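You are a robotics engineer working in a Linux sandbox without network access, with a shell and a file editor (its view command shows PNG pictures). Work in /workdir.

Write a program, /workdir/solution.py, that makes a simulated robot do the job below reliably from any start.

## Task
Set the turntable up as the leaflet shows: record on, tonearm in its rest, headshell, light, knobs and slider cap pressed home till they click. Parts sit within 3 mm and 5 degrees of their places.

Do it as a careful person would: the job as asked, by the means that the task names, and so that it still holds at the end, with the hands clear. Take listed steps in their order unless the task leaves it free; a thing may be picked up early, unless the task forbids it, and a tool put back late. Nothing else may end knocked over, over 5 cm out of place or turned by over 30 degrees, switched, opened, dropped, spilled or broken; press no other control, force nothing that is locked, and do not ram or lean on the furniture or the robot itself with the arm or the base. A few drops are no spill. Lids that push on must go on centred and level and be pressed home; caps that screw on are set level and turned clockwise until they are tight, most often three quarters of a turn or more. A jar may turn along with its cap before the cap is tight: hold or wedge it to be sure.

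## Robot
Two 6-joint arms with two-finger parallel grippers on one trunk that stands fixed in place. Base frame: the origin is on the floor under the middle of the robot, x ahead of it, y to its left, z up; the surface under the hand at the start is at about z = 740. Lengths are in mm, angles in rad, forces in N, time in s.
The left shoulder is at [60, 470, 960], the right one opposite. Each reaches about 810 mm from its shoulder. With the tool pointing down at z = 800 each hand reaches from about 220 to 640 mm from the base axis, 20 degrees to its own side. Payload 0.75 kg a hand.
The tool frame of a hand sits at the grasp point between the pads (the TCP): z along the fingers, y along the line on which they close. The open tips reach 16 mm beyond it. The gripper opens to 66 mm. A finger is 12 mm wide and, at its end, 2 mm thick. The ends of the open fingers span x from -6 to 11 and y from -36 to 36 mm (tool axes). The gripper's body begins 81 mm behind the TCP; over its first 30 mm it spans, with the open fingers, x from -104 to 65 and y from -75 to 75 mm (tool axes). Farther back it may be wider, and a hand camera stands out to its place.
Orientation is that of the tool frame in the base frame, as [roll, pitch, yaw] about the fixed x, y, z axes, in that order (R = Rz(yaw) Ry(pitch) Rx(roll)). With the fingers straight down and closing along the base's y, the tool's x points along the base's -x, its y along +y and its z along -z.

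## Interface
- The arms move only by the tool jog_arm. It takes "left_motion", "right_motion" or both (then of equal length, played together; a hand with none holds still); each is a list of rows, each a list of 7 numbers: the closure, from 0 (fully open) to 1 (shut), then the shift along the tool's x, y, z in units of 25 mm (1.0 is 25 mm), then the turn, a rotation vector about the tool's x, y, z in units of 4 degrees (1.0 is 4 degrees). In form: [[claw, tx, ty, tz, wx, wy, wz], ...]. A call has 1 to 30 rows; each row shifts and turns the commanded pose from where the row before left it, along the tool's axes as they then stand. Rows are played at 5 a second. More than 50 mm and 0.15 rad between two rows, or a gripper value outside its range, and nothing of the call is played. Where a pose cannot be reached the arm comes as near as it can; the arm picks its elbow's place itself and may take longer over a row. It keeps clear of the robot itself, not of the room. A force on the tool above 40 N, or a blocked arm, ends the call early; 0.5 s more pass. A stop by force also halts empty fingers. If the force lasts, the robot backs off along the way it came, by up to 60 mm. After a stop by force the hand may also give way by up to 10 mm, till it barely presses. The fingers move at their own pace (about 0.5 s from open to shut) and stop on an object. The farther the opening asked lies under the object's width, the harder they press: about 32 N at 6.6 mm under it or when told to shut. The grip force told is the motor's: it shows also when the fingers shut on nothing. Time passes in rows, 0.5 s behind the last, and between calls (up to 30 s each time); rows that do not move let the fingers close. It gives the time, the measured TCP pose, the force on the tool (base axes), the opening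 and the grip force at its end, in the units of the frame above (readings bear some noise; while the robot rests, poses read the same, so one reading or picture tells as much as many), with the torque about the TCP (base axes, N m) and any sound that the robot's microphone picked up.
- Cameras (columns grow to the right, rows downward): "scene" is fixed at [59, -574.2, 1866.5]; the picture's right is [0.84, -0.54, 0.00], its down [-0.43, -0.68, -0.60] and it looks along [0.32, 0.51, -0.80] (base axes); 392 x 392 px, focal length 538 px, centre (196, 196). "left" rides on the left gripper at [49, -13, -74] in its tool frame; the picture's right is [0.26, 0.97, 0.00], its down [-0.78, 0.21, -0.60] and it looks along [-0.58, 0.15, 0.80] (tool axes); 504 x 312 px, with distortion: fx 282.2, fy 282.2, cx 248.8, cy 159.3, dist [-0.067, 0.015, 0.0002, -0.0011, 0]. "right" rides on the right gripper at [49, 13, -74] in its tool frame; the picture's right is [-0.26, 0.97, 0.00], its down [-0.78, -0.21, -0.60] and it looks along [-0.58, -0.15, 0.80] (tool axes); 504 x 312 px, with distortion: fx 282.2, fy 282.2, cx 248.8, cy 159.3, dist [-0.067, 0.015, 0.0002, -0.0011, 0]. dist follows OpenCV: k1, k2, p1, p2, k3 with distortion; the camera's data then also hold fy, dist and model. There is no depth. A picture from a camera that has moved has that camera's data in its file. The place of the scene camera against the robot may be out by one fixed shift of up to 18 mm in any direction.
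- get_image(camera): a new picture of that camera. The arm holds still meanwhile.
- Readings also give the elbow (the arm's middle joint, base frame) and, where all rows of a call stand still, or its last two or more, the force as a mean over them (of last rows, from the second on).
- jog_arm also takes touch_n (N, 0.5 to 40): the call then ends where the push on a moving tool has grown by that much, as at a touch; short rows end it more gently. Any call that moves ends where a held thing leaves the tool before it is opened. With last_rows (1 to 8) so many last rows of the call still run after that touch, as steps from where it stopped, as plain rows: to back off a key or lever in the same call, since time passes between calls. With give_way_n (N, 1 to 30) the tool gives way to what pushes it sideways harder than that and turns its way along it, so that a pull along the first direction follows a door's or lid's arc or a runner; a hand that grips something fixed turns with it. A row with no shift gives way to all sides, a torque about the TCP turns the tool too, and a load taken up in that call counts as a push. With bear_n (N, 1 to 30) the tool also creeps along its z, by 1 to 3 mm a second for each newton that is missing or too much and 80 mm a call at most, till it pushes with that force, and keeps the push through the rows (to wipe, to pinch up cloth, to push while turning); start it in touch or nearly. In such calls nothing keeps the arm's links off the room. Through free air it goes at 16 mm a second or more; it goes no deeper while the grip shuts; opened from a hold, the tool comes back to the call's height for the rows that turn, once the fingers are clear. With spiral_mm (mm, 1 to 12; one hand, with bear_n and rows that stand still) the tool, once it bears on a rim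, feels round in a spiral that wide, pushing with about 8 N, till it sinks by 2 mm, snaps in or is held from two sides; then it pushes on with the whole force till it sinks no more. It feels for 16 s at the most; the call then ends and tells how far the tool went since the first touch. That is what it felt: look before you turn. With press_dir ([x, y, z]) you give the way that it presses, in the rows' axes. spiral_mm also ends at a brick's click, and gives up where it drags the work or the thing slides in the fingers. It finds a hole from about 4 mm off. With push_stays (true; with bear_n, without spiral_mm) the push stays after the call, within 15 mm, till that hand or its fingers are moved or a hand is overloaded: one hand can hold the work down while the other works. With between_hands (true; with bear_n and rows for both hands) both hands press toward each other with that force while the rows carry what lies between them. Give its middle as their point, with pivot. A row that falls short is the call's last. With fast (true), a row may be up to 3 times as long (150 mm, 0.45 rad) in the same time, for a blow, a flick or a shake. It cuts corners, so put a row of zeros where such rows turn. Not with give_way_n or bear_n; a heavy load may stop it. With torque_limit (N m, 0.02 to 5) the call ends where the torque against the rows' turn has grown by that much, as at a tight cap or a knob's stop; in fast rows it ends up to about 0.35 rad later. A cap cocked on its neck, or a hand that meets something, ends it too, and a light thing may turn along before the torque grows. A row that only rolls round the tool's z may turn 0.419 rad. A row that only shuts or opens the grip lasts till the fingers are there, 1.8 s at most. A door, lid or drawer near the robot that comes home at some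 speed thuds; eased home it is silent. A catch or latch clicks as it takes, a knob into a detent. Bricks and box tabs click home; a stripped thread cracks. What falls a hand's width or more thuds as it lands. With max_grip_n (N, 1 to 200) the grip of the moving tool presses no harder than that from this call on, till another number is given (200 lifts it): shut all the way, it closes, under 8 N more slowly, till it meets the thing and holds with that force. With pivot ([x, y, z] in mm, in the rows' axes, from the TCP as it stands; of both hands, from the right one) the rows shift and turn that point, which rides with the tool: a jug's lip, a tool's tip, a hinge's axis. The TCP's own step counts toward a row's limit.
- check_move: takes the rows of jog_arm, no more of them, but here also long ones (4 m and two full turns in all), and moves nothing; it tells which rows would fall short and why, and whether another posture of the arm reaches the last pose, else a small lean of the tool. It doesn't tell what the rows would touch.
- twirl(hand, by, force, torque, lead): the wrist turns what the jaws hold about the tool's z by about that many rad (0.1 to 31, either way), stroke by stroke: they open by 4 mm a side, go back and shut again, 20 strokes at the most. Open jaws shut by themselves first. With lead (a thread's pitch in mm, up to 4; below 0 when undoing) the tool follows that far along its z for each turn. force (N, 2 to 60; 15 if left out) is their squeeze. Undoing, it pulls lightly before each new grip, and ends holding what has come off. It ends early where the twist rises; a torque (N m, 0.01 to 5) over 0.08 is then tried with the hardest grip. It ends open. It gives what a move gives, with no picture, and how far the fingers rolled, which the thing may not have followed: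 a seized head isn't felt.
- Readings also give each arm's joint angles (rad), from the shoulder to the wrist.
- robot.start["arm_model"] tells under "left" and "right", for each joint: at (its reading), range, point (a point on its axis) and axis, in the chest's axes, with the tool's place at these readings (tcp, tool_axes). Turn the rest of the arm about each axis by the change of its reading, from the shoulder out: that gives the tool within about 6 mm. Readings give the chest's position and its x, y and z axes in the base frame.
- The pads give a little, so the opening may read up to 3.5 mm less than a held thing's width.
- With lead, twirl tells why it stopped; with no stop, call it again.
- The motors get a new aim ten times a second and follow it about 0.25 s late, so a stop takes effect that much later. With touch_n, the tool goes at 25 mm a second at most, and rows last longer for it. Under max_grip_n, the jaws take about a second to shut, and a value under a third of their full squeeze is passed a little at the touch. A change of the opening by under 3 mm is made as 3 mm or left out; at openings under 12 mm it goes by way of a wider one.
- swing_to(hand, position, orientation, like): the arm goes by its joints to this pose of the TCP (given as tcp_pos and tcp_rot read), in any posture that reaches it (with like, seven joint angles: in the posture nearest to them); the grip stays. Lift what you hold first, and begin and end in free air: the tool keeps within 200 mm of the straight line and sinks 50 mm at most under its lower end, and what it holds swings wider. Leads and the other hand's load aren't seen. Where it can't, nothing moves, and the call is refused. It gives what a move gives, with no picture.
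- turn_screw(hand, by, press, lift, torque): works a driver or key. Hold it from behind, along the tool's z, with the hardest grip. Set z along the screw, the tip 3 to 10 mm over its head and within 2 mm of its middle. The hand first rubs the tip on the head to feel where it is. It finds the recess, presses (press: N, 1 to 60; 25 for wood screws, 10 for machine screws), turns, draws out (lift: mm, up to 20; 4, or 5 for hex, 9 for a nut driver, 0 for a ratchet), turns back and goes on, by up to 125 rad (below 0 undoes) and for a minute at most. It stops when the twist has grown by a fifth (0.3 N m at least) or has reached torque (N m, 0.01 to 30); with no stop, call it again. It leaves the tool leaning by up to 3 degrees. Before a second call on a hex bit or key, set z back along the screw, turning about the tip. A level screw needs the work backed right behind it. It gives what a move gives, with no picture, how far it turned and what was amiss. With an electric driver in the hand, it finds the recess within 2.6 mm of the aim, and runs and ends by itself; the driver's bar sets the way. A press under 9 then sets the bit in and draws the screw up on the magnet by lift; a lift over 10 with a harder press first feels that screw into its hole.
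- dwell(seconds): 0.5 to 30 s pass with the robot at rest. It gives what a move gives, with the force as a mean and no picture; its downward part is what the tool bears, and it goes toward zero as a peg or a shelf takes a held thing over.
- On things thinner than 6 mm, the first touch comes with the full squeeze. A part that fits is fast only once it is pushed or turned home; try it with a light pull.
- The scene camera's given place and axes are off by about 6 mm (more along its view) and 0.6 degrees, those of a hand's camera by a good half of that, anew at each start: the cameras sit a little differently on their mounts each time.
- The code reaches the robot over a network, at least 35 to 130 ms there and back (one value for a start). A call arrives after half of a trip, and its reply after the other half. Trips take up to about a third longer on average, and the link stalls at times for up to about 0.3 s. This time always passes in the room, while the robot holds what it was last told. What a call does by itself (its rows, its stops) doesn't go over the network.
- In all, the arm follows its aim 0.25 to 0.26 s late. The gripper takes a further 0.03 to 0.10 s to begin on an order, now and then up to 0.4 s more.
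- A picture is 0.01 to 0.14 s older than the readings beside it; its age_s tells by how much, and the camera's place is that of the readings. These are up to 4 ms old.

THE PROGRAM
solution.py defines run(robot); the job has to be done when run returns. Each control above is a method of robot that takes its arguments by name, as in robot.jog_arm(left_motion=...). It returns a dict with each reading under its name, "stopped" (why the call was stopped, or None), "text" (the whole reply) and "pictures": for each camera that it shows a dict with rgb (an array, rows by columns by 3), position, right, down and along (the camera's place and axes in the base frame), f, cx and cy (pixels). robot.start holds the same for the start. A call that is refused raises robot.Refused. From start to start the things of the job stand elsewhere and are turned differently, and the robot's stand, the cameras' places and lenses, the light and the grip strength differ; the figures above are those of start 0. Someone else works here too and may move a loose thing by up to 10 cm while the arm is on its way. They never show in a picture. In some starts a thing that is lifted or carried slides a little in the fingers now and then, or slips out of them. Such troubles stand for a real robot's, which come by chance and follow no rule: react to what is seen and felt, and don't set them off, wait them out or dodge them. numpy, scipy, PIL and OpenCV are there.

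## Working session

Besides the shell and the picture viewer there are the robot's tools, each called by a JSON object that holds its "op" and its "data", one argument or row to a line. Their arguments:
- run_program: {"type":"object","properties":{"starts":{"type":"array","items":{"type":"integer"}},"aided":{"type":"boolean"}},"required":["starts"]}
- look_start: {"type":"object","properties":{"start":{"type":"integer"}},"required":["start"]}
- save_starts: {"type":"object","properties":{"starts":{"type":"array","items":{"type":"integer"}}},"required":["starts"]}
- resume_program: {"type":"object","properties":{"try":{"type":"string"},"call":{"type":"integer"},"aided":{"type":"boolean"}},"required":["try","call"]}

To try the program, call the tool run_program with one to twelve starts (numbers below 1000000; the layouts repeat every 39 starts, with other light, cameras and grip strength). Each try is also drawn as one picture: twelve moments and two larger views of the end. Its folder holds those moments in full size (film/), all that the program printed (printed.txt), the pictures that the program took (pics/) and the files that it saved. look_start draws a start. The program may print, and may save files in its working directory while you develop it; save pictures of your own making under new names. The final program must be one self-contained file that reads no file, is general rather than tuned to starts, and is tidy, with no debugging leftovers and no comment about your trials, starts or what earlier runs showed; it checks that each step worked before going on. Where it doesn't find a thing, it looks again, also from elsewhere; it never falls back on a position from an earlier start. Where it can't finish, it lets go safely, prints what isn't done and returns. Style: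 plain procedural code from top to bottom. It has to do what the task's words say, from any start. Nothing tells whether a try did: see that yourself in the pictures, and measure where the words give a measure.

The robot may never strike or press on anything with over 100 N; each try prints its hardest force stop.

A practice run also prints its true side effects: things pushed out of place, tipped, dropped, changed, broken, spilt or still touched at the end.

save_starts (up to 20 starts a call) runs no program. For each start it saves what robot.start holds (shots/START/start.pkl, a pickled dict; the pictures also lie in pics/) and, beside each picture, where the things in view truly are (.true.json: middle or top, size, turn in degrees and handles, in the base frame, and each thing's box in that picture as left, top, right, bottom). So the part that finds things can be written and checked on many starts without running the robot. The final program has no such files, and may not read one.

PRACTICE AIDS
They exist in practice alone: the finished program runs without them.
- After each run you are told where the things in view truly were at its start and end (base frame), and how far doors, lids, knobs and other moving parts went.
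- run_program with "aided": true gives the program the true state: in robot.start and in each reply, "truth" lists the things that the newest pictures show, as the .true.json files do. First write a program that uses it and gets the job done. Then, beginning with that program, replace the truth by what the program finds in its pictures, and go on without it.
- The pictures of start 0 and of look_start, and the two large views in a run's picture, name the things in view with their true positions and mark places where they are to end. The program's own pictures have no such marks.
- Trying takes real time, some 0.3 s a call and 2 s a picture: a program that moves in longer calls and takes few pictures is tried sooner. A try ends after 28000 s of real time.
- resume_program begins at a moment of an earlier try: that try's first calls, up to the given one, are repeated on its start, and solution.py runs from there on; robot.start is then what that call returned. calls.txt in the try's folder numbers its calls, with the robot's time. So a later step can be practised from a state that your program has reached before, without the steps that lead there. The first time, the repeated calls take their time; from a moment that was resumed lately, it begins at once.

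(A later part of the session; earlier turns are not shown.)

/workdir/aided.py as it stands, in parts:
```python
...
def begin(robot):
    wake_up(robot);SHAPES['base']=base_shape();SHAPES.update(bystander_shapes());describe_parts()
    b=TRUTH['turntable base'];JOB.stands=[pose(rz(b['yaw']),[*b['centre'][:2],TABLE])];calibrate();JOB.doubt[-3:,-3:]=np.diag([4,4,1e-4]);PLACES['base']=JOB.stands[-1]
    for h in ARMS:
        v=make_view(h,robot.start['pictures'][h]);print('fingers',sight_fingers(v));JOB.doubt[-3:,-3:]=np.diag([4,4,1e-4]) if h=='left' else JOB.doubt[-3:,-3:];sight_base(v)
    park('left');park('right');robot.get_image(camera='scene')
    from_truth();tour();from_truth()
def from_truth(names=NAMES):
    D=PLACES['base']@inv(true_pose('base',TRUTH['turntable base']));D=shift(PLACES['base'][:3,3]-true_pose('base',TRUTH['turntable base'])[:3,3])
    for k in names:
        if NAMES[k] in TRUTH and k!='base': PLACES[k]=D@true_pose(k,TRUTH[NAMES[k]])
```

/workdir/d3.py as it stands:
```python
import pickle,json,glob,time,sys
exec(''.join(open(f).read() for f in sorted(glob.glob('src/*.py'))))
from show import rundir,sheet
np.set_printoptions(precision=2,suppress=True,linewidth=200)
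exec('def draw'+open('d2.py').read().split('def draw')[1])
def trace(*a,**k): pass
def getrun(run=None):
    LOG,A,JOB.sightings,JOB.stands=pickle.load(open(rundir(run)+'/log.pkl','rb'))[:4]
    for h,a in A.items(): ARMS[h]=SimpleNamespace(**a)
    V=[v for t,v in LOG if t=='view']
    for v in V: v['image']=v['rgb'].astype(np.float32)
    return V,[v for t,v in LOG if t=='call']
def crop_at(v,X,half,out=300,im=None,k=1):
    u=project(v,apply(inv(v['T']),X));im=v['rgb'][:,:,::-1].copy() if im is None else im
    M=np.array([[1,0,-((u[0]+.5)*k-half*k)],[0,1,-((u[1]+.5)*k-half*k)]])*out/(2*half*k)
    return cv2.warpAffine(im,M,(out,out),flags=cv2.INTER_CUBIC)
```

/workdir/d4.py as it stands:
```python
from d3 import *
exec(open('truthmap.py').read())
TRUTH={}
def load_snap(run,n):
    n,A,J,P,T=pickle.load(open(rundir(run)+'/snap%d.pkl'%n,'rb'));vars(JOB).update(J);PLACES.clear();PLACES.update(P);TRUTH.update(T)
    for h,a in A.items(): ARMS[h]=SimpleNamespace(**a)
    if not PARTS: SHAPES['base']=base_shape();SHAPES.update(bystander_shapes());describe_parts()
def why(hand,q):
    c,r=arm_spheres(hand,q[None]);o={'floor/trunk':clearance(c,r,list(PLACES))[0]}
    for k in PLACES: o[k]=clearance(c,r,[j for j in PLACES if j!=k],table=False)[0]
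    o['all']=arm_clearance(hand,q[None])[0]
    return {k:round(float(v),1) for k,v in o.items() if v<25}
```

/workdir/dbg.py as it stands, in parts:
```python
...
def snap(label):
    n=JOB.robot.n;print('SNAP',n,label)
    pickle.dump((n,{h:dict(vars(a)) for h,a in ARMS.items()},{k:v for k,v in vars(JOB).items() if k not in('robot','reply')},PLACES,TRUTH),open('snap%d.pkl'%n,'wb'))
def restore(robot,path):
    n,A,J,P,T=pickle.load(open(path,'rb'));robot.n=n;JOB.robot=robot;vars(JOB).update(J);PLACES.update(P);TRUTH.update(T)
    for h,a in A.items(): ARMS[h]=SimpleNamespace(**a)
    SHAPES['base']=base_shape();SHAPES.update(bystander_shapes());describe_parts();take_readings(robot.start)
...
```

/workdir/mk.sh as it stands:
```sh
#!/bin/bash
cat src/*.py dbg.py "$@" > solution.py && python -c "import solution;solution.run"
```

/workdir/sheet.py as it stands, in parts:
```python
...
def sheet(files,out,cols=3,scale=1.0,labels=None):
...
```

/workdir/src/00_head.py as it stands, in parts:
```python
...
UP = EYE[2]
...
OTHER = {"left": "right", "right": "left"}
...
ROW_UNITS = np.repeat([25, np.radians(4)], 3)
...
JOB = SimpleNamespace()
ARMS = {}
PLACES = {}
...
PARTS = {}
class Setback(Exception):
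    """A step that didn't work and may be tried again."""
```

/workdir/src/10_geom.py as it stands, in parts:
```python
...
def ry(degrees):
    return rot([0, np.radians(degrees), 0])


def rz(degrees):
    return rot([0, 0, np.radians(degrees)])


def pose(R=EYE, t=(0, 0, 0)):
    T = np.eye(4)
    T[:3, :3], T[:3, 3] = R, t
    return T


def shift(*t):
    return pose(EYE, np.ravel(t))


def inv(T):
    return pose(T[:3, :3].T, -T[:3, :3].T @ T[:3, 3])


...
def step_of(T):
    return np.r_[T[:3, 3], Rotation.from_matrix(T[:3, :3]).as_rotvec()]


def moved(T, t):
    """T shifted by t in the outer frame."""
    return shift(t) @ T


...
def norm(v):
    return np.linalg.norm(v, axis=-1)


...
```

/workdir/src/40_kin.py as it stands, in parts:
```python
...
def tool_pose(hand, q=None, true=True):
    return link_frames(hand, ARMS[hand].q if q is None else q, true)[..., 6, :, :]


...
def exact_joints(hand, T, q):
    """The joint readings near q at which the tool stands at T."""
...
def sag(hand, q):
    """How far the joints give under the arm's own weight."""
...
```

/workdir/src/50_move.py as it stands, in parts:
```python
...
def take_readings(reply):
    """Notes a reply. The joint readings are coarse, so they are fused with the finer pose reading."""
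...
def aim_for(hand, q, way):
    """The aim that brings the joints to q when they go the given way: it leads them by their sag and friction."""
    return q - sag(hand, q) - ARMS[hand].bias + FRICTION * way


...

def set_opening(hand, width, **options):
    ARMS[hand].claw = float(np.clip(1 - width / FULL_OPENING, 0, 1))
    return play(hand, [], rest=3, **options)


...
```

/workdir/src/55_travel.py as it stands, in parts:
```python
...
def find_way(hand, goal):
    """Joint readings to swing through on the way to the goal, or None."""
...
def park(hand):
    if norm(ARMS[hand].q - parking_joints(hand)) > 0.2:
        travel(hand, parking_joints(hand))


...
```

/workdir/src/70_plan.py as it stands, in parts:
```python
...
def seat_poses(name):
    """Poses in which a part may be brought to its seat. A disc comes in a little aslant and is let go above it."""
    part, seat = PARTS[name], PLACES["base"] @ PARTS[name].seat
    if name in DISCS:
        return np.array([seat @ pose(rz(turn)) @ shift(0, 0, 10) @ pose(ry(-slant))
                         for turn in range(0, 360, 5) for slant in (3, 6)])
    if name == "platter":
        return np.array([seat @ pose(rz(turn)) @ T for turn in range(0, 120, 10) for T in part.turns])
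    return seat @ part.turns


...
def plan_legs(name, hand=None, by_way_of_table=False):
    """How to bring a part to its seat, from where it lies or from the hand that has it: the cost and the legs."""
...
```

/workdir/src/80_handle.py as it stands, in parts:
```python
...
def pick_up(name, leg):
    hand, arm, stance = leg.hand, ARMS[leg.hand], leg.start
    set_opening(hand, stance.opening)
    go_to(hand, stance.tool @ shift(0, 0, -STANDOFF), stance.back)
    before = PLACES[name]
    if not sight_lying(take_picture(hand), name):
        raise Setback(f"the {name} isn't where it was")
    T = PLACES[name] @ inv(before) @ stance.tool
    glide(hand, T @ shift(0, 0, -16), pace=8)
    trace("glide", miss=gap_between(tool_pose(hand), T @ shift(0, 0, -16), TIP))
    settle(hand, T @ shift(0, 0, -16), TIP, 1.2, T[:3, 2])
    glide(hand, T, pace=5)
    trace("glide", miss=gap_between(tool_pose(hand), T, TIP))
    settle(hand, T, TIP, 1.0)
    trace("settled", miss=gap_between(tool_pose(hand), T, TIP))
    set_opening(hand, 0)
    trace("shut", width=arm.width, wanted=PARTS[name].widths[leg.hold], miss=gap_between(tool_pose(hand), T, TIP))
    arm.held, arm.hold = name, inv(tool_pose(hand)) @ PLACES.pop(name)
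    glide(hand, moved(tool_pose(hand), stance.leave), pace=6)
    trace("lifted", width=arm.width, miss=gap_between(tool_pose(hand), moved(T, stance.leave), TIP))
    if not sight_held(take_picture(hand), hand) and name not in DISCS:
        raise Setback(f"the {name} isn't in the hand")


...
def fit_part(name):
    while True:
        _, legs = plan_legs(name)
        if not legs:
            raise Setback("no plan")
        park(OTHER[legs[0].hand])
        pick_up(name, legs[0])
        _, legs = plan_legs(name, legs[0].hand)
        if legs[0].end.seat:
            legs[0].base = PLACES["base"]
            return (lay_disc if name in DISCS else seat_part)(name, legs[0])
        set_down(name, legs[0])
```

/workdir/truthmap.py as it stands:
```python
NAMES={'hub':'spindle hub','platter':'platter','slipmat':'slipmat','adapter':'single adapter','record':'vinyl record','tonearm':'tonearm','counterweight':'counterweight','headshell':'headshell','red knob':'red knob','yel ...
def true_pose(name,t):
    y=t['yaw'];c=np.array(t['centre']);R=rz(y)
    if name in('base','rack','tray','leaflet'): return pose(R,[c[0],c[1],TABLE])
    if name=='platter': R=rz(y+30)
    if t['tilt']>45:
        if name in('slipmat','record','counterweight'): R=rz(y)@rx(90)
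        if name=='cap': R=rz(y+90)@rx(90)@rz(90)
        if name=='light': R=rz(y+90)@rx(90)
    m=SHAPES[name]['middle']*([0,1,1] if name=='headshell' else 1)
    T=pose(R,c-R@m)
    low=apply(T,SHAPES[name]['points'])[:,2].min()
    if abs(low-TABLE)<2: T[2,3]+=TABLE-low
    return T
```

```bash
cd /workdir && python - <<'E'
s=open('src/70_plan.py').read()
s=s.replace("""        return np.array([seat @ pose(rz(turn)) @ shift(0, 0, 10) @ pose(ry(-slant))
                         for turn in range(0, 360, 5) for slant in (3, 6)])""","""        return np.array([seat @ pose(rz(turn)) @ shift(0, 0, 10) @ pose(ry(-slant)) @ flip
                         for turn in range(0, 360, 5) for slant in (3, 6) for flip in part.turns[[0, 36]]])""")
open('src/70_plan.py','w').write(s)
s=open('src/80_handle.py').read()
s=s.replace("    before = PLACES[name]\n","    before = PLACES[name] = stance.pose\n")
s=s.replace("""        if legs[0].end.seat:
            legs[0].base""","""        if not legs:
            raise Setback("no plan in hand")
        if legs[0].end.seat:
            legs[0].base""")
open('src/80_handle.py','w').write(s)
E
cat > e4.py <<'E'
import os
def job(robot):
    R=open('/workdir/resume.txt').read().split()
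    if R: restore(robot,'/workdir/runs/%s/snap%s.pkl'%(R[0],R[1]));names=list(PARTS)[int(R[2]):int(R[3])]
    else: begin(robot);names=list(PARTS)
    for name in names:
        snap(name)
        for k in range(2):
            from_truth([name])
            try: fit_part(name);break
            except Setback as e:
                print('SETBACK',e)
                if any(a.held for a in ARMS.values()): return
                for h in ARMS: park(h)
                robot.get_image(camera='scene')
E
echo "016_start34 46 0 5" > resume.txt; ./mk.sh aided.py e4.py
```

```text
(no output)
```

{"op": "resume_program", "data": {
  "try": "016_start34",
  "call": 46,
  "aided": true
}}

```text
start 34: the program ran to its end; ended at 167 s after 80 calls; force stops 0; side effects: sd mat is still touched; picture: runs/019_start34/film.png
truly, at the start (base frame, mm): turntable base middle [409.0, 17.0, 780.0], turned -96.0 degrees; spindle hub middle [217.0, 132.0, 761.0], turned -94.0 degrees; platter middle [287.0, 290.0, 747.0], turned -83.0 degrees; slipmat middle [503.0, 296.0, 832.0], turned -94.0 degrees; single adapter middle [203.0, -48.0, 748.0], turned -88.0 degrees; vinyl record middle [561.0, 292.0, 835.0], turned -94.0 degrees; tonearm middle [429.0, -189.0, 753.0], turned -94.0 degrees; counterweight middle [371.0, -258.0, 770.0], turned -91.0 degrees; headshell middle [271.0, -198.0, 749.0], turned -97.0 degrees; target light middle [378.0, -329.0, 747.0], turned 121.0 degrees; yellow knob middle [252.0, -258.0, 749.0], turned 51.0 degrees; blue knob middle [238.0, 51.0, 749.0], turned 85.0 degrees; slider cap middle [565.0, -265.0, 747.0], turned -84.0 degrees; record rack middle [533.0, 294.0, 760.0], turned -94.0 degrees; parts block middle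 [396.0, -257.0, 750.0], turned -91.0 degrees; leaflet middle [712.0, -54.0, 873.0], turned -97.0 degrees
truly, at the end (base frame, mm): turntable base middle [409.0, 17.0, 780.0], turned -96.0 degrees; spindle hub middle [427.0, 79.0, 808.0], turned 39.0 degrees; platter middle [428.0, 79.0, 799.0], turned 134.0 degrees; slipmat middle [450.0, 316.0, 1204.0], turned -98.0 degrees; single adapter middle [203.0, -48.0, 748.0], turned -88.0 degrees; vinyl record middle [561.0, 292.0, 835.0], turned -94.0 degrees; tonearm middle [429.0, -189.0, 753.0], turned -94.0 degrees; counterweight middle [371.0, -258.0, 770.0], turned -91.0 degrees; headshell middle [271.0, -198.0, 749.0], turned -97.0 degrees; target light middle [378.0, -329.0, 747.0], turned 121.0 degrees; red knob middle [209.0, -119.0, 749.0], turned 122.0 degrees; yellow knob middle [252.0, -258.0, 749.0], turned 51.0 degrees; blue knob middle [238.0, 51.0, 749.0], turned 85.0 degrees; slider cap middle [565.0, -265.0, 747.0], turned -84.0 degrees
e the first touch', 'stopped in row 8 (left hand)']
  74   94 spiral off [0.2 0.6 -0.7 0.0 -0.1 0.0] force [-1.0 0.6 4.2]
  75   95 pressed n 4 off [0.3 0.7 -0.9 0.1 -0.2 0.0] force [-2.5 2.4 5.9]
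  79  100 base v4 support 1.00 count 68 surprise 0.6
  79  100 hub v4 support 0.87 count 432 surprise 0.7
  79  100 result off [0.0 0.3 -0.1] tilt 0.8
SNAP 79 platter
  79  100 PLAN platter 1.3 L0/0(cam above)
  84  106 platter v5 support 0.78 count 598 surprise 1.5
  85  108 glide miss [1.0 -1.3 -1.6 -0.0 -0.0 0.0]
  87  112 glide miss [0.8 -0.7 -0.1 -0.2 -0.3 0.0]
  92  118 settled miss [-0.7 -0.4 0.1 -0.2 0.0 -0.1]
  93  119 shut width 55.8 wanted 55.4 miss [-0.5 0.0 0.2 -0.3 0.0 0.2]
  94  121 lifted width 55.8 miss [-0.4 0.0 0.9 -0.3 -0.1 0.5]
  95  121 platter v6 support 0.70 count 536 surprise 1.1
  95  121 hold change [-0.1 0.7 -0.4 0.3 -0.2 0.2]
  95  121 PLAN platter 0.4 L1/1(cam above)
  99  126 base v7 support 0.97 count 156 surprise 0.6
 101  128 base v8 support 0.78 count 98 surprise 0.3
 101  128 hub v8 support 0.90 count 218 surprise 2.6
 101  128 host off [-0.1 -0.3 -0.6]
 101  128 platter v8 support 0.63 count 541 surprise 1.9
 101  128 hold change [-0.1 -0.1 3.9 -0.3 0.1 0.2]
 102  131 close miss [-0.4 -2.1 0.5 -0.3 -0.0 -0.1]
 103  132 close miss [0.5 -1.0 0.8 -0.1 -0.3 -0.2]
 104  134 close miss [-0.1 -0.2 -0.4 0.0 -0.2 -0.1]
 104  134 settled off [-0.2 0.1 16.9 -0.2 -0.1 0.1]
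 105  136 in depth 10.0 off [0.4 0.2 10.4 -0.2 -0.0 0.1] force [-1.0 1.3 -0.6]
 106  137 in depth 5.0 off [0.5 0.5 6.1 -0.1 -0.1 0.1] force [0.2 -0.3 -0.7]
 107  139 in depth 0.0 off [0.6 0.5 1.0 -0.0 -0.2 0.1] force [0.4 -0.3 1.9]
 108  141 pressed n 4 off [0.6 0.5 1.0 -0.0 -0.2 0.0] force [0.0 -0.3 3.5]
 112  146 base v9 support 0.87 count 233 surprise 0.5
 112  146 platter v9 support 0.72 count 597 surprise 0.2
 112  146 result off [0.2 0.0 0.2] tilt 0.2
SNAP 112 slipmat
 112  146 PLAN slipmat 3.2 L0/84(cam below)
 117  154 slipmat v10 support 0.96 count 137 surprise 0.6
 118  156 glide miss [-2.2 1.4 -6.1 0.2 0.6 -0.1]
 120  159 glide miss [-0.5 0.3 -1.5 -0.1 -0.1 -0.0]
 121  161 settled miss [-0.6 0.5 0.0 -0.0 -0.0 -0.0]
 122  162 shut width 1.0 wanted 2 miss [-0.3 0.4 0.1 -0.1 -0.1 -0.0]
 123  165 lifted width 1.0 miss [-1.1 0.1 0.2 -0.1 0.2 -0.0]
 124  165 slipmat v11 support 0.95 count 73 surprise 0.4
 124  165 hold change [-0.0 -0.2 0.2 -0.2 -0.7 0.1]
 124  165 PLAN slipmat 3.1 L84/84(cam above)
SETBACK a swing was refused: it found no way there; nothing moved
```

```bash
cd /workdir && cat > t2.py <<'E'
from d4 import *
load_snap(19,112);V,C=getrun(19);PLACES.pop('slipmat')
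cost,legs=plan_legs('slipmat','left');st=legs[0].end;hand='left'
T=moved(st.tool,st.leave+25*UP);q=exact_joints(hand,T,st.away)
print(ARMS[hand].q,q,ARMS[hand].limits.T,sep='\n');print(T)
way=[ARMS[hand].q]+find_way(hand,q);print(np.array(way))
for a,b in zip(way,way[1:]): print(tool_pose(hand,np.linspace(a,b,7))[:,:3,3])
print(C[-1]['name'],C[-1]['n'],C[-2]['name'])
E
python t2.py; sed -n 1,24p runs/019_start34/printed.txt
```

```text
[ 0.38 -0.27  1.3  -0.02  1.39  1.87]
[ 0.56  0.53  2.38 -0.55 -1.28  1.69]
[[-3.05 -1.82  0.03 -3.05 -1.83 -3.05]
 [ 3.05  1.22  3.11  3.05  2.2   3.05]]
[[ -0.88  -0.05   0.47 383.  ]
 [ -0.48   0.09  -0.88 153.97]
 [  0.    -0.99  -0.1  878.09]
 [  0.     0.     0.     1.  ]]
[[ 0.38 -0.27  1.3  -0.02  1.39  1.87]
 [ 0.56  0.53  2.38 -0.55 -1.28  1.69]]
[[ 396.69  339.03 1268.6 ]
 [ 485.35  304.82 1201.27]
 [ 538.98  267.42 1124.47]
 [ 553.29  226.62 1044.7 ]
 [ 527.16  187.94  969.88]
 [ 465.76  160.78  910.64]
 [ 383.    153.97  878.09]]
swing_to 125 get_image
SNAP 46 hub
  46   54 PLAN hub 0.5 L7/7(cam below)
  51   61 hub v0 support 0.91 count 423 surprise 2.6
  52   63 glide miss [-0.0 -0.5 0.7 -0.1 0.0 -0.0]
  53   65 glide miss [1.0 -0.8 0.9 -0.3 -0.2 0.0]
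  59   72 settled miss [-0.4 -1.2 0.9 -0.1 0.0 -0.3]
  60   74 shut width 35.4 wanted 36 miss [0.0 -0.8 1.0 -0.0 -0.2 -0.0]
  61   76 lifted width 35.4 miss [0.5 -1.1 2.1 0.0 -0.3 0.4]
  62   76 hub v1 support 0.78 count 427 surprise 1.2
  62   76 hold change [-0.3 -0.7 0.0 -0.1 0.2 -0.6]
  62   76 PLAN hub 0.3 L8/8(cam below)
  66   80 base v2 support 0.98 count 64 surprise 0.6
  68   82 base v3 support 1.00 count 47 surprise 0.4
  68   82 hub v3 support 0.82 count 430 surprise 0.6
  68   82 hold change [0.9 0.0 0.2 0.2 -1.8 -0.1]
  69   84 close miss [-0.1 -1.8 -0.7 0.1 0.1 0.0]
  70   86 close miss [-0.9 -0.6 -0.6 0.0 0.1 -0.0]
  71   87 close miss [-1.3 -0.1 0.6 -0.0 0.0 -0.0]
  72   88 settled off [-0.5 0.0 16.9 -0.3 0.1 0.1]
  73   90 in depth 10.7 off [0.5 1.1 13.9 -0.0 -0.1 0.0] force [0.2 -0.7 6.2]
     call 74 jog_arm the left tool went since the first touch: [-0.3, 0.0, -14.6] stopped in row 8 (left hand): it sank and bears again, or is held from two sides; the commanded pose is now the measured one ['the left tool went since the first touch', 'stopped in row 8 (left hand)']
  74   94 spiral off [0.2 0.6 -0.7 0.0 -0.1 0.0] force [-1.0 0.6 4.2]
  75   95 pressed n 4 off [0.3 0.7 -0.9 0.1 -0.2 0.0] force [-2.5 2.4 5.9]
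  79  100 base v4 support 1.00 count 68 surprise 0.6
```

```bash
cd /workdir && cat >> dbg.py <<'E'
_swing=swing
def swing(hand,q):
    try: _swing(hand,q)
    except Setback as e:
        if 'refused' in str(e):
            arm=ARMS[hand];P=tool_pose(hand,np.linspace(arm.aim,q,9),true=False)
            print('REFUSED',arm.q,q,ARMS[OTHER[hand]].q,P[:,:3,3].round().tolist())
            print(JOB.robot.check_move(**{hand+'_motion':[[0.0,*(step_of(inv(a)@b)/ROW_UNITS).tolist()] for a,b in zip(P,P[1:])]})['text'])
        raise
E
echo "019_start34 112 2 5" > resume.txt; ./mk.sh aided.py e4.py
```

```text
(no output)
```

{"op": "resume_program", "data": {
  "try": "019_start34",
  "call": 112,
  "aided": true
}}

```text
start 34: the program ran to its end; ended at 173 s after 18 calls; force stops 0; side effects: sd mat is still touched; picture: runs/020_start34/film.png
truly, at the start (base frame, mm): turntable base middle [409.0, 17.0, 780.0], turned -96.0 degrees; spindle hub middle [217.0, 132.0, 761.0], turned -94.0 degrees; platter middle [287.0, 290.0, 747.0], turned -83.0 degrees; slipmat middle [503.0, 296.0, 832.0], turned -94.0 degrees; single adapter middle [203.0, -48.0, 748.0], turned -88.0 degrees; vinyl record middle [561.0, 292.0, 835.0], turned -94.0 degrees; tonearm middle [429.0, -189.0, 753.0], turned -94.0 degrees; counterweight middle [371.0, -258.0, 770.0], turned -91.0 degrees; headshell middle [271.0, -198.0, 749.0], turned -97.0 degrees; target light middle [378.0, -329.0, 747.0], turned 121.0 degrees; yellow knob middle [252.0, -258.0, 749.0], turned 51.0 degrees; blue knob middle [238.0, 51.0, 749.0], turned 85.0 degrees; slider cap middle [565.0, -265.0, 747.0], turned -84.0 degrees; record rack middle [533.0, 294.0, 760.0], turned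 -94.0 degrees; parts block middle [396.0, -257.0, 750.0], turned -91.0 degrees; leaflet middle [712.0, -54.0, 873.0], turned -97.0 degrees
truly, at the end (base frame, mm): turntable base middle [409.0, 17.0, 780.0], turned -96.0 degrees; spindle hub middle [427.0, 79.0, 808.0], turned 43.0 degrees; platter middle [427.0, 79.0, 799.0], turned 135.0 degrees; slipmat middle [448.0, 317.0, 1204.0], turned -98.0 degrees; single adapter middle [203.0, -48.0, 748.0], turned -88.0 degrees; vinyl record middle [559.0, 292.0, 835.0], turned -94.0 degrees; tonearm middle [429.0, -189.0, 753.0], turned -94.0 degrees; counterweight middle [371.0, -258.0, 770.0], turned -91.0 degrees; headshell middle [271.0, -198.0, 749.0], turned -97.0 degrees; target light middle [378.0, -329.0, 747.0], turned 121.0 degrees; red knob middle [209.0, -119.0, 749.0], turned 122.0 degrees; yellow knob middle [252.0, -258.0, 749.0], turned 51.0 degrees; blue knob middle [238.0, 51.0, 749.0], turned 85.0 degrees; slider cap middle [565.0, -265.0, 747.0], turned -84.0 degrees
SNAP 112 slipmat
 112  148 PLAN slipmat 3.2 L0/84(cam below)
 117  156 slipmat v0 support 0.96 count 137 surprise 0.6
 118  158 glide miss [-1.6 1.2 -5.6 0.2 0.7 -0.2]
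 120  162 glide miss [-1.1 0.4 -3.2 0.1 0.4 -0.1]
 124  166 settled miss [-0.5 0.4 0.1 0.1 0.1 -0.1]
 125  168 shut width 1.0 wanted 2 miss [0.9 -0.2 -0.1 -0.1 -0.3 -0.1]
 126  170 lifted width 1.0 miss [1.1 -0.9 -0.6 -0.3 -0.4 -0.0]
 127  170 slipmat v1 support 0.89 count 85 surprise 1.8
 127  170 hold change [0.2 0.9 -0.7 -0.1 2.9 -0.4]
 127  170 PLAN slipmat 3.2 L84/84(cam below)
REFUSED [ 0.38 -0.28  1.3  -0.02  1.4   1.87] [ 0.52  0.54  2.35 -0.62 -1.27  1.7 ] [-0.1  -0.56  1.74  0.    1.45 -1.09] [[394.0, 343.0, 1276.0], [467.0, 319.0, 1229.0], [520.0, 294.0, 1174.0], [553.0, 266.0, 1116.0], [562.0, 234.0, 1055.0], [548.0, 202.0, 996.0], [511.0, 175.0, 943.0], [456.0, 157.0, 902.0], [390.0, 153.0, 878.0]]
every row is in reach
SETBACK a swing was refused: it found no way there; nothing moved
```

```bash
cd /workdir && python - <<'E'
s=open('src/50_move.py').read()
a=s.index('def swing(');b=s.index('def set_opening')
s=s[:a]+'''def swing(hand, q, halvings=3):
    """Moves the arm by its joints to the readings q, in stretches that each keep close to a straight line."""
    arm = ARMS[hand]
    aim = np.clip(aim_for(hand, q, np.tanh((q - arm.q) / 0.05)), *arm.limits.T)
    path = tool_pose(hand, np.linspace(arm.aim, aim, 9), true=False)
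    at = path[:, :3, 3]
    if not halvings or norm(at - np.linspace(at[0], at[-1], 9)).max() < 110 and at[:, 2].min() > at[[0, -1], 2].min() - 30:
        try:
            reply = take_readings(JOB.robot.swing_to(
                hand=hand, position=at[-1].tolist(), like=np.insert(aim, 2, 0).tolist(),
                orientation=Rotation.from_matrix(path[-1, :3, :3]).as_euler("xyz").tolist()))
        except JOB.robot.Refused as refusal:
            if not halvings:
                raise Setback(f"a swing was refused: {refusal}") from None
        else:
            arm.aim = arm.q - sag(hand, arm.q) if reply["stopped"] else aim
            if reply["stopped"]:
                raise Setback(f"a swing was stopped: {reply['stopped']}")
            return
    middles = np.linspace(arm.q, q, 6)[2:4]
    swing(hand, middles[np.abs(middles[:, 4]).argmax()], halvings - 1)
    swing(hand, q, halvings - 1)


'''+s[b:]
open('src/50_move.py','w').write(s)
s=open('dbg.py').read()
s=s.replace("def swing(hand,q):\n    try: _swing(hand,q)","def swing(hand,q,h=3):\n    try: _swing(hand,q,h)").replace("if 'refused' in str(e):","if 'refused' in str(e) and h==0:")
open('dbg.py','w').write(s)
E
./mk.sh aided.py e4.py
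```

```text
(no output)
```

{"op": "resume_program", "data": {
  "try": "019_start34",
  "call": 112,
  "aided": true
}}

```text
start 34: the program ran to its end; ended at 334 s after 133 calls; force stops 0; side effects: none; picture: runs/021_start34/film.png
truly, at the start (base frame, mm): turntable base middle [409.0, 17.0, 780.0], turned -96.0 degrees; spindle hub middle [217.0, 132.0, 761.0], turned -94.0 degrees; platter middle [287.0, 290.0, 747.0], turned -83.0 degrees; slipmat middle [503.0, 296.0, 832.0], turned -94.0 degrees; single adapter middle [203.0, -48.0, 748.0], turned -88.0 degrees; vinyl record middle [561.0, 292.0, 835.0], turned -94.0 degrees; tonearm middle [429.0, -189.0, 753.0], turned -94.0 degrees; counterweight middle [371.0, -258.0, 770.0], turned -91.0 degrees; headshell middle [271.0, -198.0, 749.0], turned -97.0 degrees; target light middle [378.0, -329.0, 747.0], turned 121.0 degrees; yellow knob middle [252.0, -258.0, 749.0], turned 51.0 degrees; blue knob middle [238.0, 51.0, 749.0], turned 85.0 degrees; slider cap middle [565.0, -265.0, 747.0], turned -84.0 degrees; record rack middle [533.0, 294.0, 760.0], turned -94.0 degrees; parts block middle [396.0, -257.0, 750.0], turned -91.0 degrees; leaflet middle [712.0, -54.0, 873.0], turned -97.0 degrees
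truly, at the end (base frame, mm): turntable base middle [409.0, 17.0, 780.0], turned -96.0 degrees; spindle hub middle [427.0, 79.0, 808.0], turned 44.0 degrees; single adapter middle [427.0, 79.0, 817.0], turned 53.0 degrees; vinyl record middle [427.0, 80.0, 810.0], turned 17.0 degrees; tonearm middle [429.0, -189.0, 753.0], turned -94.0 degrees; counterweight middle [371.0, -258.0, 770.0], turned -91.0 degrees; headshell middle [271.0, -198.0, 749.0], turned -97.0 degrees; target light middle [378.0, -329.0, 747.0], turned 121.0 degrees; red knob middle [209.0, -119.0, 749.0], turned 122.0 degrees; yellow knob middle [252.0, -258.0, 749.0], turned 51.0 degrees; blue knob middle [238.0, 51.0, 749.0], turned 85.0 degrees; slider cap middle [565.0, -265.0, 747.0], turned -84.0 degrees; record rack middle [531.0, 294.0, 760.0], turned -94.0 degrees; leaflet middle [712.0, -54.0, 873.0], turned -97.0 degrees; parts block middle [396.0, -257.0, 750.0], turned -91.0 degrees
.1 -0.1 0.2]
 186  257 close miss [0.0 1.1 -1.0 0.2 0.1 0.0]
 190  262 settled off [-0.1 1.1 21.9 0.3 -0.3 0.2]
 191  264 in depth 15.8 off [0.4 0.4 17.9 0.2 -0.3 -0.0] force [-2.7 3.4 4.7]
 192  266 in depth 10.5 off [0.7 0.3 12.8 0.3 -0.5 -0.0] force [-0.2 0.4 3.1]
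 193  267 in depth 5.2 off [0.4 -0.1 5.3 -0.1 -0.1 0.1] force [-5.0 6.6 2.2]
 194  269 in depth 0.0 off [0.3 -0.3 0.1 -0.0 -0.1 0.1] force [-0.2 1.0 3.9]
 195  271 pressed n 4 off [0.3 -0.1 -0.1 0.1 -0.2 0.0] force [-0.8 1.4 6.5]
 199  277 base v10 support 0.87 count 175 surprise 0.2
 199  277 adapter v10 support 1.00 count 275 surprise 0.4
 199  277 result off [0.1 -0.2 -0.5] tilt 0.4
SNAP 199 record
 199  277 PLAN record 3.6 L10/84(cam below)
 204  285 record v11 support 0.85 count 100 surprise 1.2
 205  288 glide miss [-0.5 -0.9 -2.6 0.1 0.6 -0.1]
 207  291 glide miss [0.4 0.1 -2.3 0.0 0.2 -0.0]
 213  298 settled miss [-0.7 0.2 0.6 0.1 0.4 -0.1]
 214  299 shut width 0.7 wanted 2 miss [1.6 -0.3 0.8 -0.0 -0.3 0.2]
 215  302 lifted width 0.7 miss [1.5 -1.2 -0.7 -0.2 -0.0 0.5]
 216  302 record v12 support 0.98 count 86 surprise 1.2
 216  302 hold change [-0.1 0.2 -0.8 -0.8 -2.3 0.3]
 216  302 PLAN record 3.2 L83/83(cam above)
 227  318 base v13 support 0.98 count 282 surprise 0.5
 227  318 adapter v13 support 0.00 count 0 surprise 0.0
 227  318 host off [0.1 -0.2 -0.5]
 227  318 record v13 support 0.84 count 393 surprise 1.7
 227  318 disc change [5.0 3.2 -0.2 1.5 0.0 -1.7] off [-2.4 7.8 32.2]
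 228  320 close miss [0.9 0.7 1.9 -0.1 -0.1 0.1]
 229  321 close miss [-1.3 0.7 -0.2 0.1 0.1 -0.1]
 230  322 close miss [0.1 0.3 -0.1 0.1 0.3 -0.0]
 231  322 base v14 support 0.98 count 282 surprise 0.5
 231  322 adapter v14 support 0.00 count 0 surprise 0.0
 231  322 host off [0.1 -0.2 -0.5]
 231  322 record v14 support 0.77 count 405 surprise 0.5
 231  322 disc change [-0.1 -0.1 -0.1 0.1 0.0 0.2] off [0.4 -0.2 22.4]
 232  325 in depth 8 miss [-0.5 0.7 -1.1 0.0 0.1 -0.0]
 233  326 in depth 5 miss [-0.1 0.6 -1.1 0.1 -0.1 -0.0]
 234  328 in depth 0 miss [-0.0 0.4 -1.3 0.2 -0.2 0.0]
 235  328 base v15 support 0.99 count 279 surprise 0.4
 235  328 adapter v15 support 1.00 count 40 surprise 0.9
 235  328 host off [-0.3 -0.3 -0.5]
 235  328 record v15 support 0.69 count 402 surprise 0.1
 235  328 disc change [-0.3 0.1 0.0 -0.1 0.0 0.1] off [1.0 0.3 11.6]
 239  334 base v16 support 0.99 count 290 surprise 0.3
 239  334 record v16 support 0.74 count 350 surprise 1.1
 239  334 result off [-0.7 -0.1 1.0] tilt 1.3
```

```bash
cd /workdir && sed -n 1,48p runs/021_start34/printed.txt | cut -c1-150
```

```text
SNAP 112 slipmat
 112  148 PLAN slipmat 3.2 L0/84(cam below)
 117  156 slipmat v0 support 0.96 count 137 surprise 0.7
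 118  159 glide miss [-1.8 1.0 -5.5 0.2 0.7 -0.2]
 121  163 glide miss [-1.6 0.5 -2.5 0.1 0.4 0.1]
 126  169 settled miss [0.5 0.1 0.8 0.1 -0.0 0.4]
 127  170 shut width 1.0 wanted 2 miss [0.7 0.1 0.7 0.1 -0.0 0.4]
 128  173 lifted width 1.0 miss [0.6 -0.8 -0.6 -0.1 -0.1 0.4]
 129  173 slipmat v1 support 0.83 count 86 surprise 1.3
 129  173 hold change [0.1 0.6 -0.8 -0.1 1.5 0.3]
 129  173 PLAN slipmat 3.3 L84/84(cam below)
 142  192 base v2 support 0.98 count 281 surprise 0.5
 142  192 hub v2 support 0.00 count 0 surprise 0.0
 142  192 host off [0.0 0.3 -0.1]
 142  192 slipmat v2 support 0.95 count 661 surprise 0.9
 142  192 disc change [-0.6 -1.4 -0.8 -0.1 -0.1 -1.2] off [-0.4 1.0 33.5]
 143  194 close miss [-0.1 -0.4 1.7 -0.0 0.1 0.0]
 144  195 close miss [-0.4 -0.2 0.1 -0.1 0.0 0.0]
 145  196 close miss [-0.9 -0.1 -0.4 -0.2 0.1 -0.0]
 150  201 base v3 support 0.99 count 281 surprise 0.5
 150  201 hub v3 support 0.00 count 0 surprise 0.0
 150  201 host off [0.0 0.3 -0.1]
 150  201 slipmat v3 support 0.95 count 665 surprise 0.3
 150  201 disc change [0.0 -0.0 -0.3 0.0 -0.0 -0.0] off [-0.5 -0.7 25.1]
 151  203 in depth 10 miss [-0.3 0.3 -1.8 0.3 0.1 0.0]
 152  205 in depth 5 miss [-0.5 0.7 -4.0 0.5 0.4 0.1]
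 153  207 in depth 0 miss [-0.9 1.3 -7.1 0.9 0.6 0.2]
 154  207 base v4 support 0.99 count 280 surprise 0.5
 154  207 hub v4 support 0.00 count 0 surprise 0.0
 154  207 host off [0.0 0.3 -0.1]
 154  207 slipmat v4 support 0.96 count 668 surprise 0.7
 154  207 disc change [0.4 0.3 -0.1 -1.7 -0.0 0.0] off [1.2 1.2 19.9]
 158  213 base v5 support 0.98 count 301 surprise 0.6
 158  213 slipmat v5 support 0.98 count 597 surprise 0.9
 158  213 result off [-0.4 0.1 -1.8] tilt 0.8
SNAP 158 adapter
 158  213 PLAN adapter 2.7 L22/22(cam above)
 167  231 adapter v6 support 1.00 count 265 surprise 0.6
 168  233 glide miss [-2.4 -1.6 -0.8 -0.2 0.0 -0.7]
 170  236 glide miss [-0.1 -1.6 -1.5 -0.3 0.1 0.1]
 174  241 settled miss [-0.1 0.4 0.5 0.1 -0.2 0.3]
 175  242 shut width 35.4 wanted 37.4 miss [-0.1 -0.5 0.3 0.2 0.0 0.3]
 176  244 lifted width 35.4 miss [1.0 -2.7 2.9 -0.4 -0.3 0.6]
 177  244 adapter v7 support 0.99 count 269 surprise 1.1
 177  244 hold change [-0.2 0.6 -0.8 0.2 -0.3 0.1]
 177  244 PLAN adapter 1.1 L23/23(cam above)
 181  250 base v8 support 0.93 count 321 surprise 0.7
 183  252 base v9 support 0.88 count 247 surprise 0.4
```

View /workdir/runs/021_start34/film.png

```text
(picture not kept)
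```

```bash
cd /workdir && echo "    snap('end')" >> e4.py && echo "021_start34 199 4 13" > resume.txt; ./mk.sh aided.py e4.py
```

```text
(no output)
```

{"op": "resume_program", "data": {
  "try": "021_start34",
  "call": 199,
  "aided": true
}}

```text
start 34: the program ran to its end; ended at 678 s after 190 calls; force stops 0; side effects: none; picture: runs/022_start34/film.png
truly, at the start (base frame, mm): turntable base middle [409.0, 17.0, 780.0], turned -96.0 degrees; spindle hub middle [217.0, 132.0, 761.0], turned -94.0 degrees; platter middle [287.0, 290.0, 747.0], turned -83.0 degrees; slipmat middle [503.0, 296.0, 832.0], turned -94.0 degrees; single adapter middle [203.0, -48.0, 748.0], turned -88.0 degrees; vinyl record middle [561.0, 292.0, 835.0], turned -94.0 degrees; tonearm middle [429.0, -189.0, 753.0], turned -94.0 degrees; counterweight middle [371.0, -258.0, 770.0], turned -91.0 degrees; headshell middle [271.0, -198.0, 749.0], turned -97.0 degrees; target light middle [378.0, -329.0, 747.0], turned 121.0 degrees; yellow knob middle [252.0, -258.0, 749.0], turned 51.0 degrees; blue knob middle [238.0, 51.0, 749.0], turned 85.0 degrees; slider cap middle [565.0, -265.0, 747.0], turned -84.0 degrees; record rack middle [533.0, 294.0, 760.0], turned -94.0 degrees; parts block middle [396.0, -257.0, 750.0], turned -91.0 degrees; leaflet middle [712.0, -54.0, 873.0], turned -97.0 degrees
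truly, at the end (base frame, mm): turntable base middle [457.0, 12.0, 780.0], turned -84.0 degrees; spindle hub middle [461.0, 76.0, 808.0], turned 54.0 degrees; platter middle [461.0, 76.0, 799.0], turned 145.0 degrees; slipmat middle [559.0, 108.0, 789.0], turned 35.0 degrees; single adapter middle [568.0, 116.0, 794.0], turned 45.0 degrees; vinyl record middle [564.0, 116.0, 789.0], turned 18.0 degrees; tonearm middle [488.0, -43.0, 811.0], turned -84.0 degrees; counterweight middle [535.0, -39.0, 816.0], turned 96.0 degrees; headshell middle [409.0, -31.0, 794.0], turned -114.0 degrees; target light middle [378.0, -329.0, 747.0], turned 121.0 degrees; red knob middle [209.0, -119.0, 749.0], turned 122.0 degrees; yellow knob middle [252.0, -258.0, 749.0], turned 51.0 degrees; blue knob middle [238.0, 51.0, 749.0], turned 85.0 degrees; slider cap middle [565.0, -265.0, 747.0], turned -84.0 degrees
port 0.00 count 0 surprise 0.0
 324  466 host off [-0.3 0.4 -0.7]
 324  466 headshell v19 support 0.81 count 113 surprise 0.4
 324  466 hold change [-0.1 -0.1 0.4 -0.1 -0.6 -0.3]
 325  468 close miss [-1.0 0.8 -0.1 0.1 0.0 0.1]
 326  469 close miss [-0.1 -0.9 -0.2 -0.5 -0.1 -0.1]
 327  470 close miss [1.1 1.1 -0.9 0.2 0.1 -0.1]
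 331  475 settled off [1.7 -13.0 -1.3 -0.2 -0.6 -0.2]
 332  477 in depth 5.0 off [-2.1 -10.2 -1.0 -0.3 -0.2 0.1] force [-4.9 -5.7 1.3]
     call 333 jog_arm the right tool went since the first touch: [0.8, 1.0, 3.2] ['the right tool went since the first touch']
 333  494 spiral off [-5.1 -9.6 0.3 -2.0 -0.4 3.0] force [-9.2 -1.4 -0.4]
 334  496 pressed n 4 off [-5.1 -9.6 0.5 -2.1 -0.4 3.2] force [-9.9 1.9 -1.4]
 335  498 pressed n 8 off [-5.2 -9.4 0.8 -2.2 -0.4 3.5] force [-13.0 -2.1 -1.1]
 336  499 pressed n 12 off [-6.5 -7.4 3.6 -2.5 -0.0 3.7] force [-15.5 -4.9 -0.3]
 337  501 pressed n 16 off [-7.1 0.4 6.3 -2.5 0.2 3.8] force [-18.5 -9.0 1.1]
 338  502 pressed n 20 off [-0.9 31.4 9.6 -1.7 1.1 2.1] force [-17.3 -9.2 2.2]
 339  504 pressed n 25 off [-6.0 45.5 7.8 -2.7 0.8 3.3] force [-18.9 -10.9 2.9]
 340  505 pressed n 30 off [-8.5 73.1 7.3 -3.0 1.3 3.5] force [-20.9 -11.3 2.5]
 344  511 base v20 support 0.06 count 200 surprise 1.3
 344  511 headshell v20 support 0.17 count 130 surprise 2.9
 344  511 result off [-8.1 78.1 5.5] tilt 5.4
SNAP 344 red knob
 344  511 PLAN red knob inf 
SETBACK no plan
 347  544 PLAN red knob inf 
SETBACK no plan
SNAP 348 yellow knob
 348  544 PLAN yellow knob 0.9 R15/15(cam below)
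 352  579 yellow knob v21 support 0.08 count 144 surprise 3.1
SETBACK the yellow knob isn't where it was
 354  581 PLAN yellow knob 0.9 R15/15(cam below)
 358  586 yellow knob v22 support 0.09 count 143 surprise 3.1
SETBACK the yellow knob isn't where it was
SNAP 360 blue knob
 360  588 PLAN blue knob inf 
SETBACK no plan
 361  588 PLAN blue knob inf 
SETBACK no plan
SNAP 362 cap
 362  588 PLAN cap 3.6 R23/67(cam below)
 366  655 cap v23 support 0.00 count 56 surprise 0.0
SETBACK the cap isn't where it was
 368  657 PLAN cap 3.6 R23/67(cam below)
 372  662 cap v24 support 0.00 count 54 surprise 0.0
SETBACK the cap isn't where it was
SNAP 374 light
 374  664 PLAN light 3.1 R23/67(cam below)
 378  669 light v25 support 0.00 count 76 surprise 0.4
SETBACK the light isn't where it was
 380  671 PLAN light 3.1 R23/67(cam below)
 384  676 light v26 support 0.00 count 78 surprise 0.4
SETBACK the light isn't where it was
SNAP 386 end
```

```bash
cd /workdir && sed -n 24,92p runs/022_start34/printed.txt | cut -c1-170
```

```text
 230  320 disc change [-1.1 1.3 -1.1 -1.0 0.0 -0.5] off [0.2 -1.7 26.2]
 231  323 in depth 8 miss [-0.8 0.3 -3.5 0.6 0.1 -0.0]
 232  324 in depth 5 miss [-1.7 0.0 -4.8 0.7 0.3 -0.2]
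 233  326 in depth 0 miss [-2.4 -0.1 -6.2 0.9 0.5 -0.3]
 234  326 base v4 support 0.98 count 281 surprise 0.4
 234  326 adapter v4 support 0.00 count 0 surprise 0.0
 234  326 host off [0.1 -0.2 -0.5]
 234  326 record v4 support 0.83 count 421 surprise 5.4
 234  326 disc change [-0.5 -4.4 0.7 -15.9 -0.0 1.2] off [-0.4 1.4 36.7]
 238  332 base v5 support 0.97 count 295 surprise 0.5
 238  332 record v5 support 0.48 count 385 surprise 8.3
 238  332 result off [0.5 -0.8 11.3] tilt 13.1
SNAP 238 tonearm
 238  332 PLAN tonearm 1.9 R15/15(cam above)
 245  344 tonearm v6 support 0.85 count 259 surprise 1.3
 246  346 glide miss [0.6 0.2 -1.0 0.2 -0.0 -0.1]
 247  348 glide miss [0.1 -0.8 0.5 0.3 0.1 -0.1]
 247  348 settled miss [0.1 -0.8 0.5 0.3 0.1 -0.1]
 248  349 shut width 26.2 wanted 28 miss [-0.8 -1.5 0.2 0.0 0.3 0.2]
 249  351 lifted width 26.2 miss [-0.3 -2.9 1.5 -0.2 -0.2 0.2]
 250  351 tonearm v7 support 0.81 count 197 surprise 1.7
 250  351 hold change [0.8 -1.0 -0.3 -0.3 0.4 -0.5]
 250  351 PLAN tonearm 0.5 R15/15(cam above)
 254  355 base v8 support 0.97 count 209 surprise 0.5
 256  357 base v9 support 0.96 count 179 surprise 0.8
 256  357 tonearm v9 support 0.68 count 212 surprise 0.6
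 256  357 hold change [0.1 0.1 -0.1 -0.3 1.6 -0.0]
 257  359 close miss [-0.0 0.6 0.3 -0.0 -0.1 0.1]
 258  361 close miss [-1.8 -0.1 -0.9 -0.1 0.4 0.1]
 259  362 close miss [0.3 1.8 2.0 -0.0 0.2 0.2]
 263  367 settled off [-1.0 0.4 15.2 0.0 0.2 0.0]
 264  369 in depth 10.0 off [-0.5 0.5 12.8 0.2 0.1 0.2] force [1.1 1.1 2.5]
     call 265 jog_arm the right tool went since the first touch: [0.5, 0.5, -2.2] ['the right tool went since the first touch']
 265  387 spiral off [-0.7 1.5 -2.3 0.5 -0.3 -1.5] force [0.3 0.3 6.4]
 266  388 pressed n 4 off [-0.8 1.5 -2.4 0.6 -0.2 -1.5] force [4.2 4.5 7.0]
 270  394 base v10 support 0.88 count 307 surprise 0.6
 270  394 tonearm v10 support 0.70 count 247 surprise 1.3
 270  394 result off [-0.3 0.4 -0.7] tilt 0.7
SNAP 270 counterweight
 270  394 PLAN counterweight 0.8 R7/21(cam above)
 275  401 counterweight v11 support 1.00 count 88 surprise 1.7
 276  403 glide miss [-5.0 -1.3 -4.2 -0.3 0.7 -0.0]
 278  406 glide miss [0.4 1.0 -0.0 0.1 0.0 -0.0]
 280  408 settled miss [-0.1 -0.4 0.0 0.0 -0.1 -0.1]
 281  410 shut width 26.9 wanted 28 miss [-0.1 -0.4 0.2 0.1 0.0 -0.2]
 282  412 lifted width 26.9 miss [-0.2 0.6 -1.8 0.3 -0.1 -0.5]
 283  412 counterweight v12 support 0.84 count 122 surprise 0.6
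 283  412 hold change [-0.2 0.3 -0.2 -0.1 0.5 0.1]
 283  412 PLAN counterweight 0.6 R21/21(cam above)
 287  417 base v13 support 0.88 count 111 surprise 0.6
 289  419 base v14 support 0.88 count 57 surprise 0.6
 289  419 tonearm v14 support 0.74 count 174 surprise 0.9
 289  419 host off [-0.0 0.3 -0.9]
 289  419 counterweight v14 support 0.90 count 122 surprise 0.2
 289  419 hold change [0.1 -0.0 -0.0 -0.1 -0.5 -0.2]
 290  421 close miss [0.6 -0.3 2.6 0.2 -0.3 0.2]
 291  422 close miss [-0.3 0.1 1.9 -0.1 -0.0 0.1]
 292  424 close miss [1.8 1.3 1.1 0.2 -0.1 0.2]
 296  428 settled off [0.6 29.3 -1.0 -0.2 -0.2 -0.1]
 297  430 in depth 23.2 off [0.4 24.2 0.7 -0.4 0.1 -0.3] force [10.0 8.2 -3.6]
 298  432 in depth 17.4 off [0.4 17.9 -0.5 -0.2 -0.1 -0.0] force [9.2 8.0 -3.7]
 299  434 in depth 11.6 off [-0.1 12.4 -0.9 -0.1 -0.1 0.1] force [9.0 7.8 -3.2]
 300  436 in depth 5.8 off [-0.2 7.2 -0.3 -0.0 -0.2 0.0] force [9.3 7.5 -3.5]
 301  438 in depth 0.0 off [-0.0 0.4 -0.5 0.1 0.1 -0.1] force [9.1 7.8 -3.6]
 302  439 back off [-0.1 0.2 -0.3 0.0 0.2 -0.2] force [0.1 0.0 -3.1]
 306  444 base v15 support 0.88 count 243 surprise 0.3
 306  444 counterweight v15 support 0.99 count 73 surprise 1.2
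 306  444 result off [0.0 0.6 -2.2] tilt 1.4
SNAP 306 headshell
```

```bash
cd /workdir && sed -n 1,24p runs/022_start34/printed.txt | cut -c1-170; cat d2.py | sed -n '/def draw/,$p'; cat > t2.py <<'E'
from d4 import *
load_snap(22,238);V,C=getrun(22)
sheet([V[i]['rgb'][:,:,::-1].copy() for i in (2,3,4,5)],'v/a.png',2,1.2)
E
python t2.py
```

```text
SNAP 199 record
 199  276 PLAN record 3.6 L10/84(cam below)
 204  284 record v0 support 0.85 count 96 surprise 1.3
 205  286 glide miss [-0.8 -1.1 -4.3 0.1 0.4 -0.1]
 207  290 glide miss [-0.2 1.1 -2.6 0.1 0.4 0.1]
 211  294 settled miss [0.3 0.4 0.5 0.1 0.3 0.0]
 212  296 shut width 0.7 wanted 2 miss [0.9 -0.3 0.3 -0.0 0.2 0.0]
 213  298 lifted width 0.7 miss [-1.7 -0.4 -1.2 -0.2 0.4 0.0]
 214  298 record v1 support 0.99 count 84 surprise 0.3
 214  298 hold change [-0.0 -0.1 0.1 -0.3 -0.3 -0.2]
 214  298 PLAN record 3.1 L83/83(cam above)
 225  314 base v2 support 0.97 count 280 surprise 0.4
 225  314 adapter v2 support 0.00 count 0 surprise 0.0
 225  314 host off [0.1 -0.2 -0.5]
 225  314 record v2 support 0.80 count 425 surprise 1.2
 225  314 disc change [-1.8 3.0 2.5 1.4 0.0 -1.1] off [3.6 0.2 36.8]
 226  316 close miss [0.2 3.0 -5.0 0.7 0.7 0.1]
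 227  318 close miss [0.4 1.9 -5.7 0.6 0.7 0.1]
 228  319 close miss [0.3 1.5 -4.5 0.3 0.7 0.1]
 230  320 base v3 support 0.98 count 281 surprise 0.4
 230  320 adapter v3 support 0.00 count 0 surprise 0.0
 230  320 host off [0.1 -0.2 -0.5]
 230  320 record v3 support 0.37 count 409 surprise 3.7
 230  320 disc change [-1.1 1.3 -1.1 -1.0 0.0 -0.5] off [0.2 -1.7 26.2]
def draw(view,res,k=2,crop=None,im=None):
    if im is None: im=cv2.resize(view['rgb'][:,:,::-1],None,fx=k,fy=k,interpolation=cv2.INTER_CUBIC)
    if 'line' in res:
        at=project(view,apply(res['T'],res['line']['X']))
        for p,g in zip(at,res['good']):
            x,y=np.rint((p+.5)*k-.5).astype(int)
            cv2.circle(im,(x,y),0 if k<3 else 1,(0,255,0) if g>.5 else (255,0,255),-1)
    if crop is not None: im=im[int(crop[1]*k):int(crop[3]*k),int(crop[0]*k):int(crop[2]*k)]
    return im
def asres(view,form,T,bl=()):
    l=outline(view,form,T,bl);return dict(T=T,line=l,good=np.ones(len(l['X'])))
def tcp(r,h): return pose(Rotation.from_euler('xyz',r[h+'_tcp_rot']).as_matrix(),r[h+'_tcp_pos'])
```

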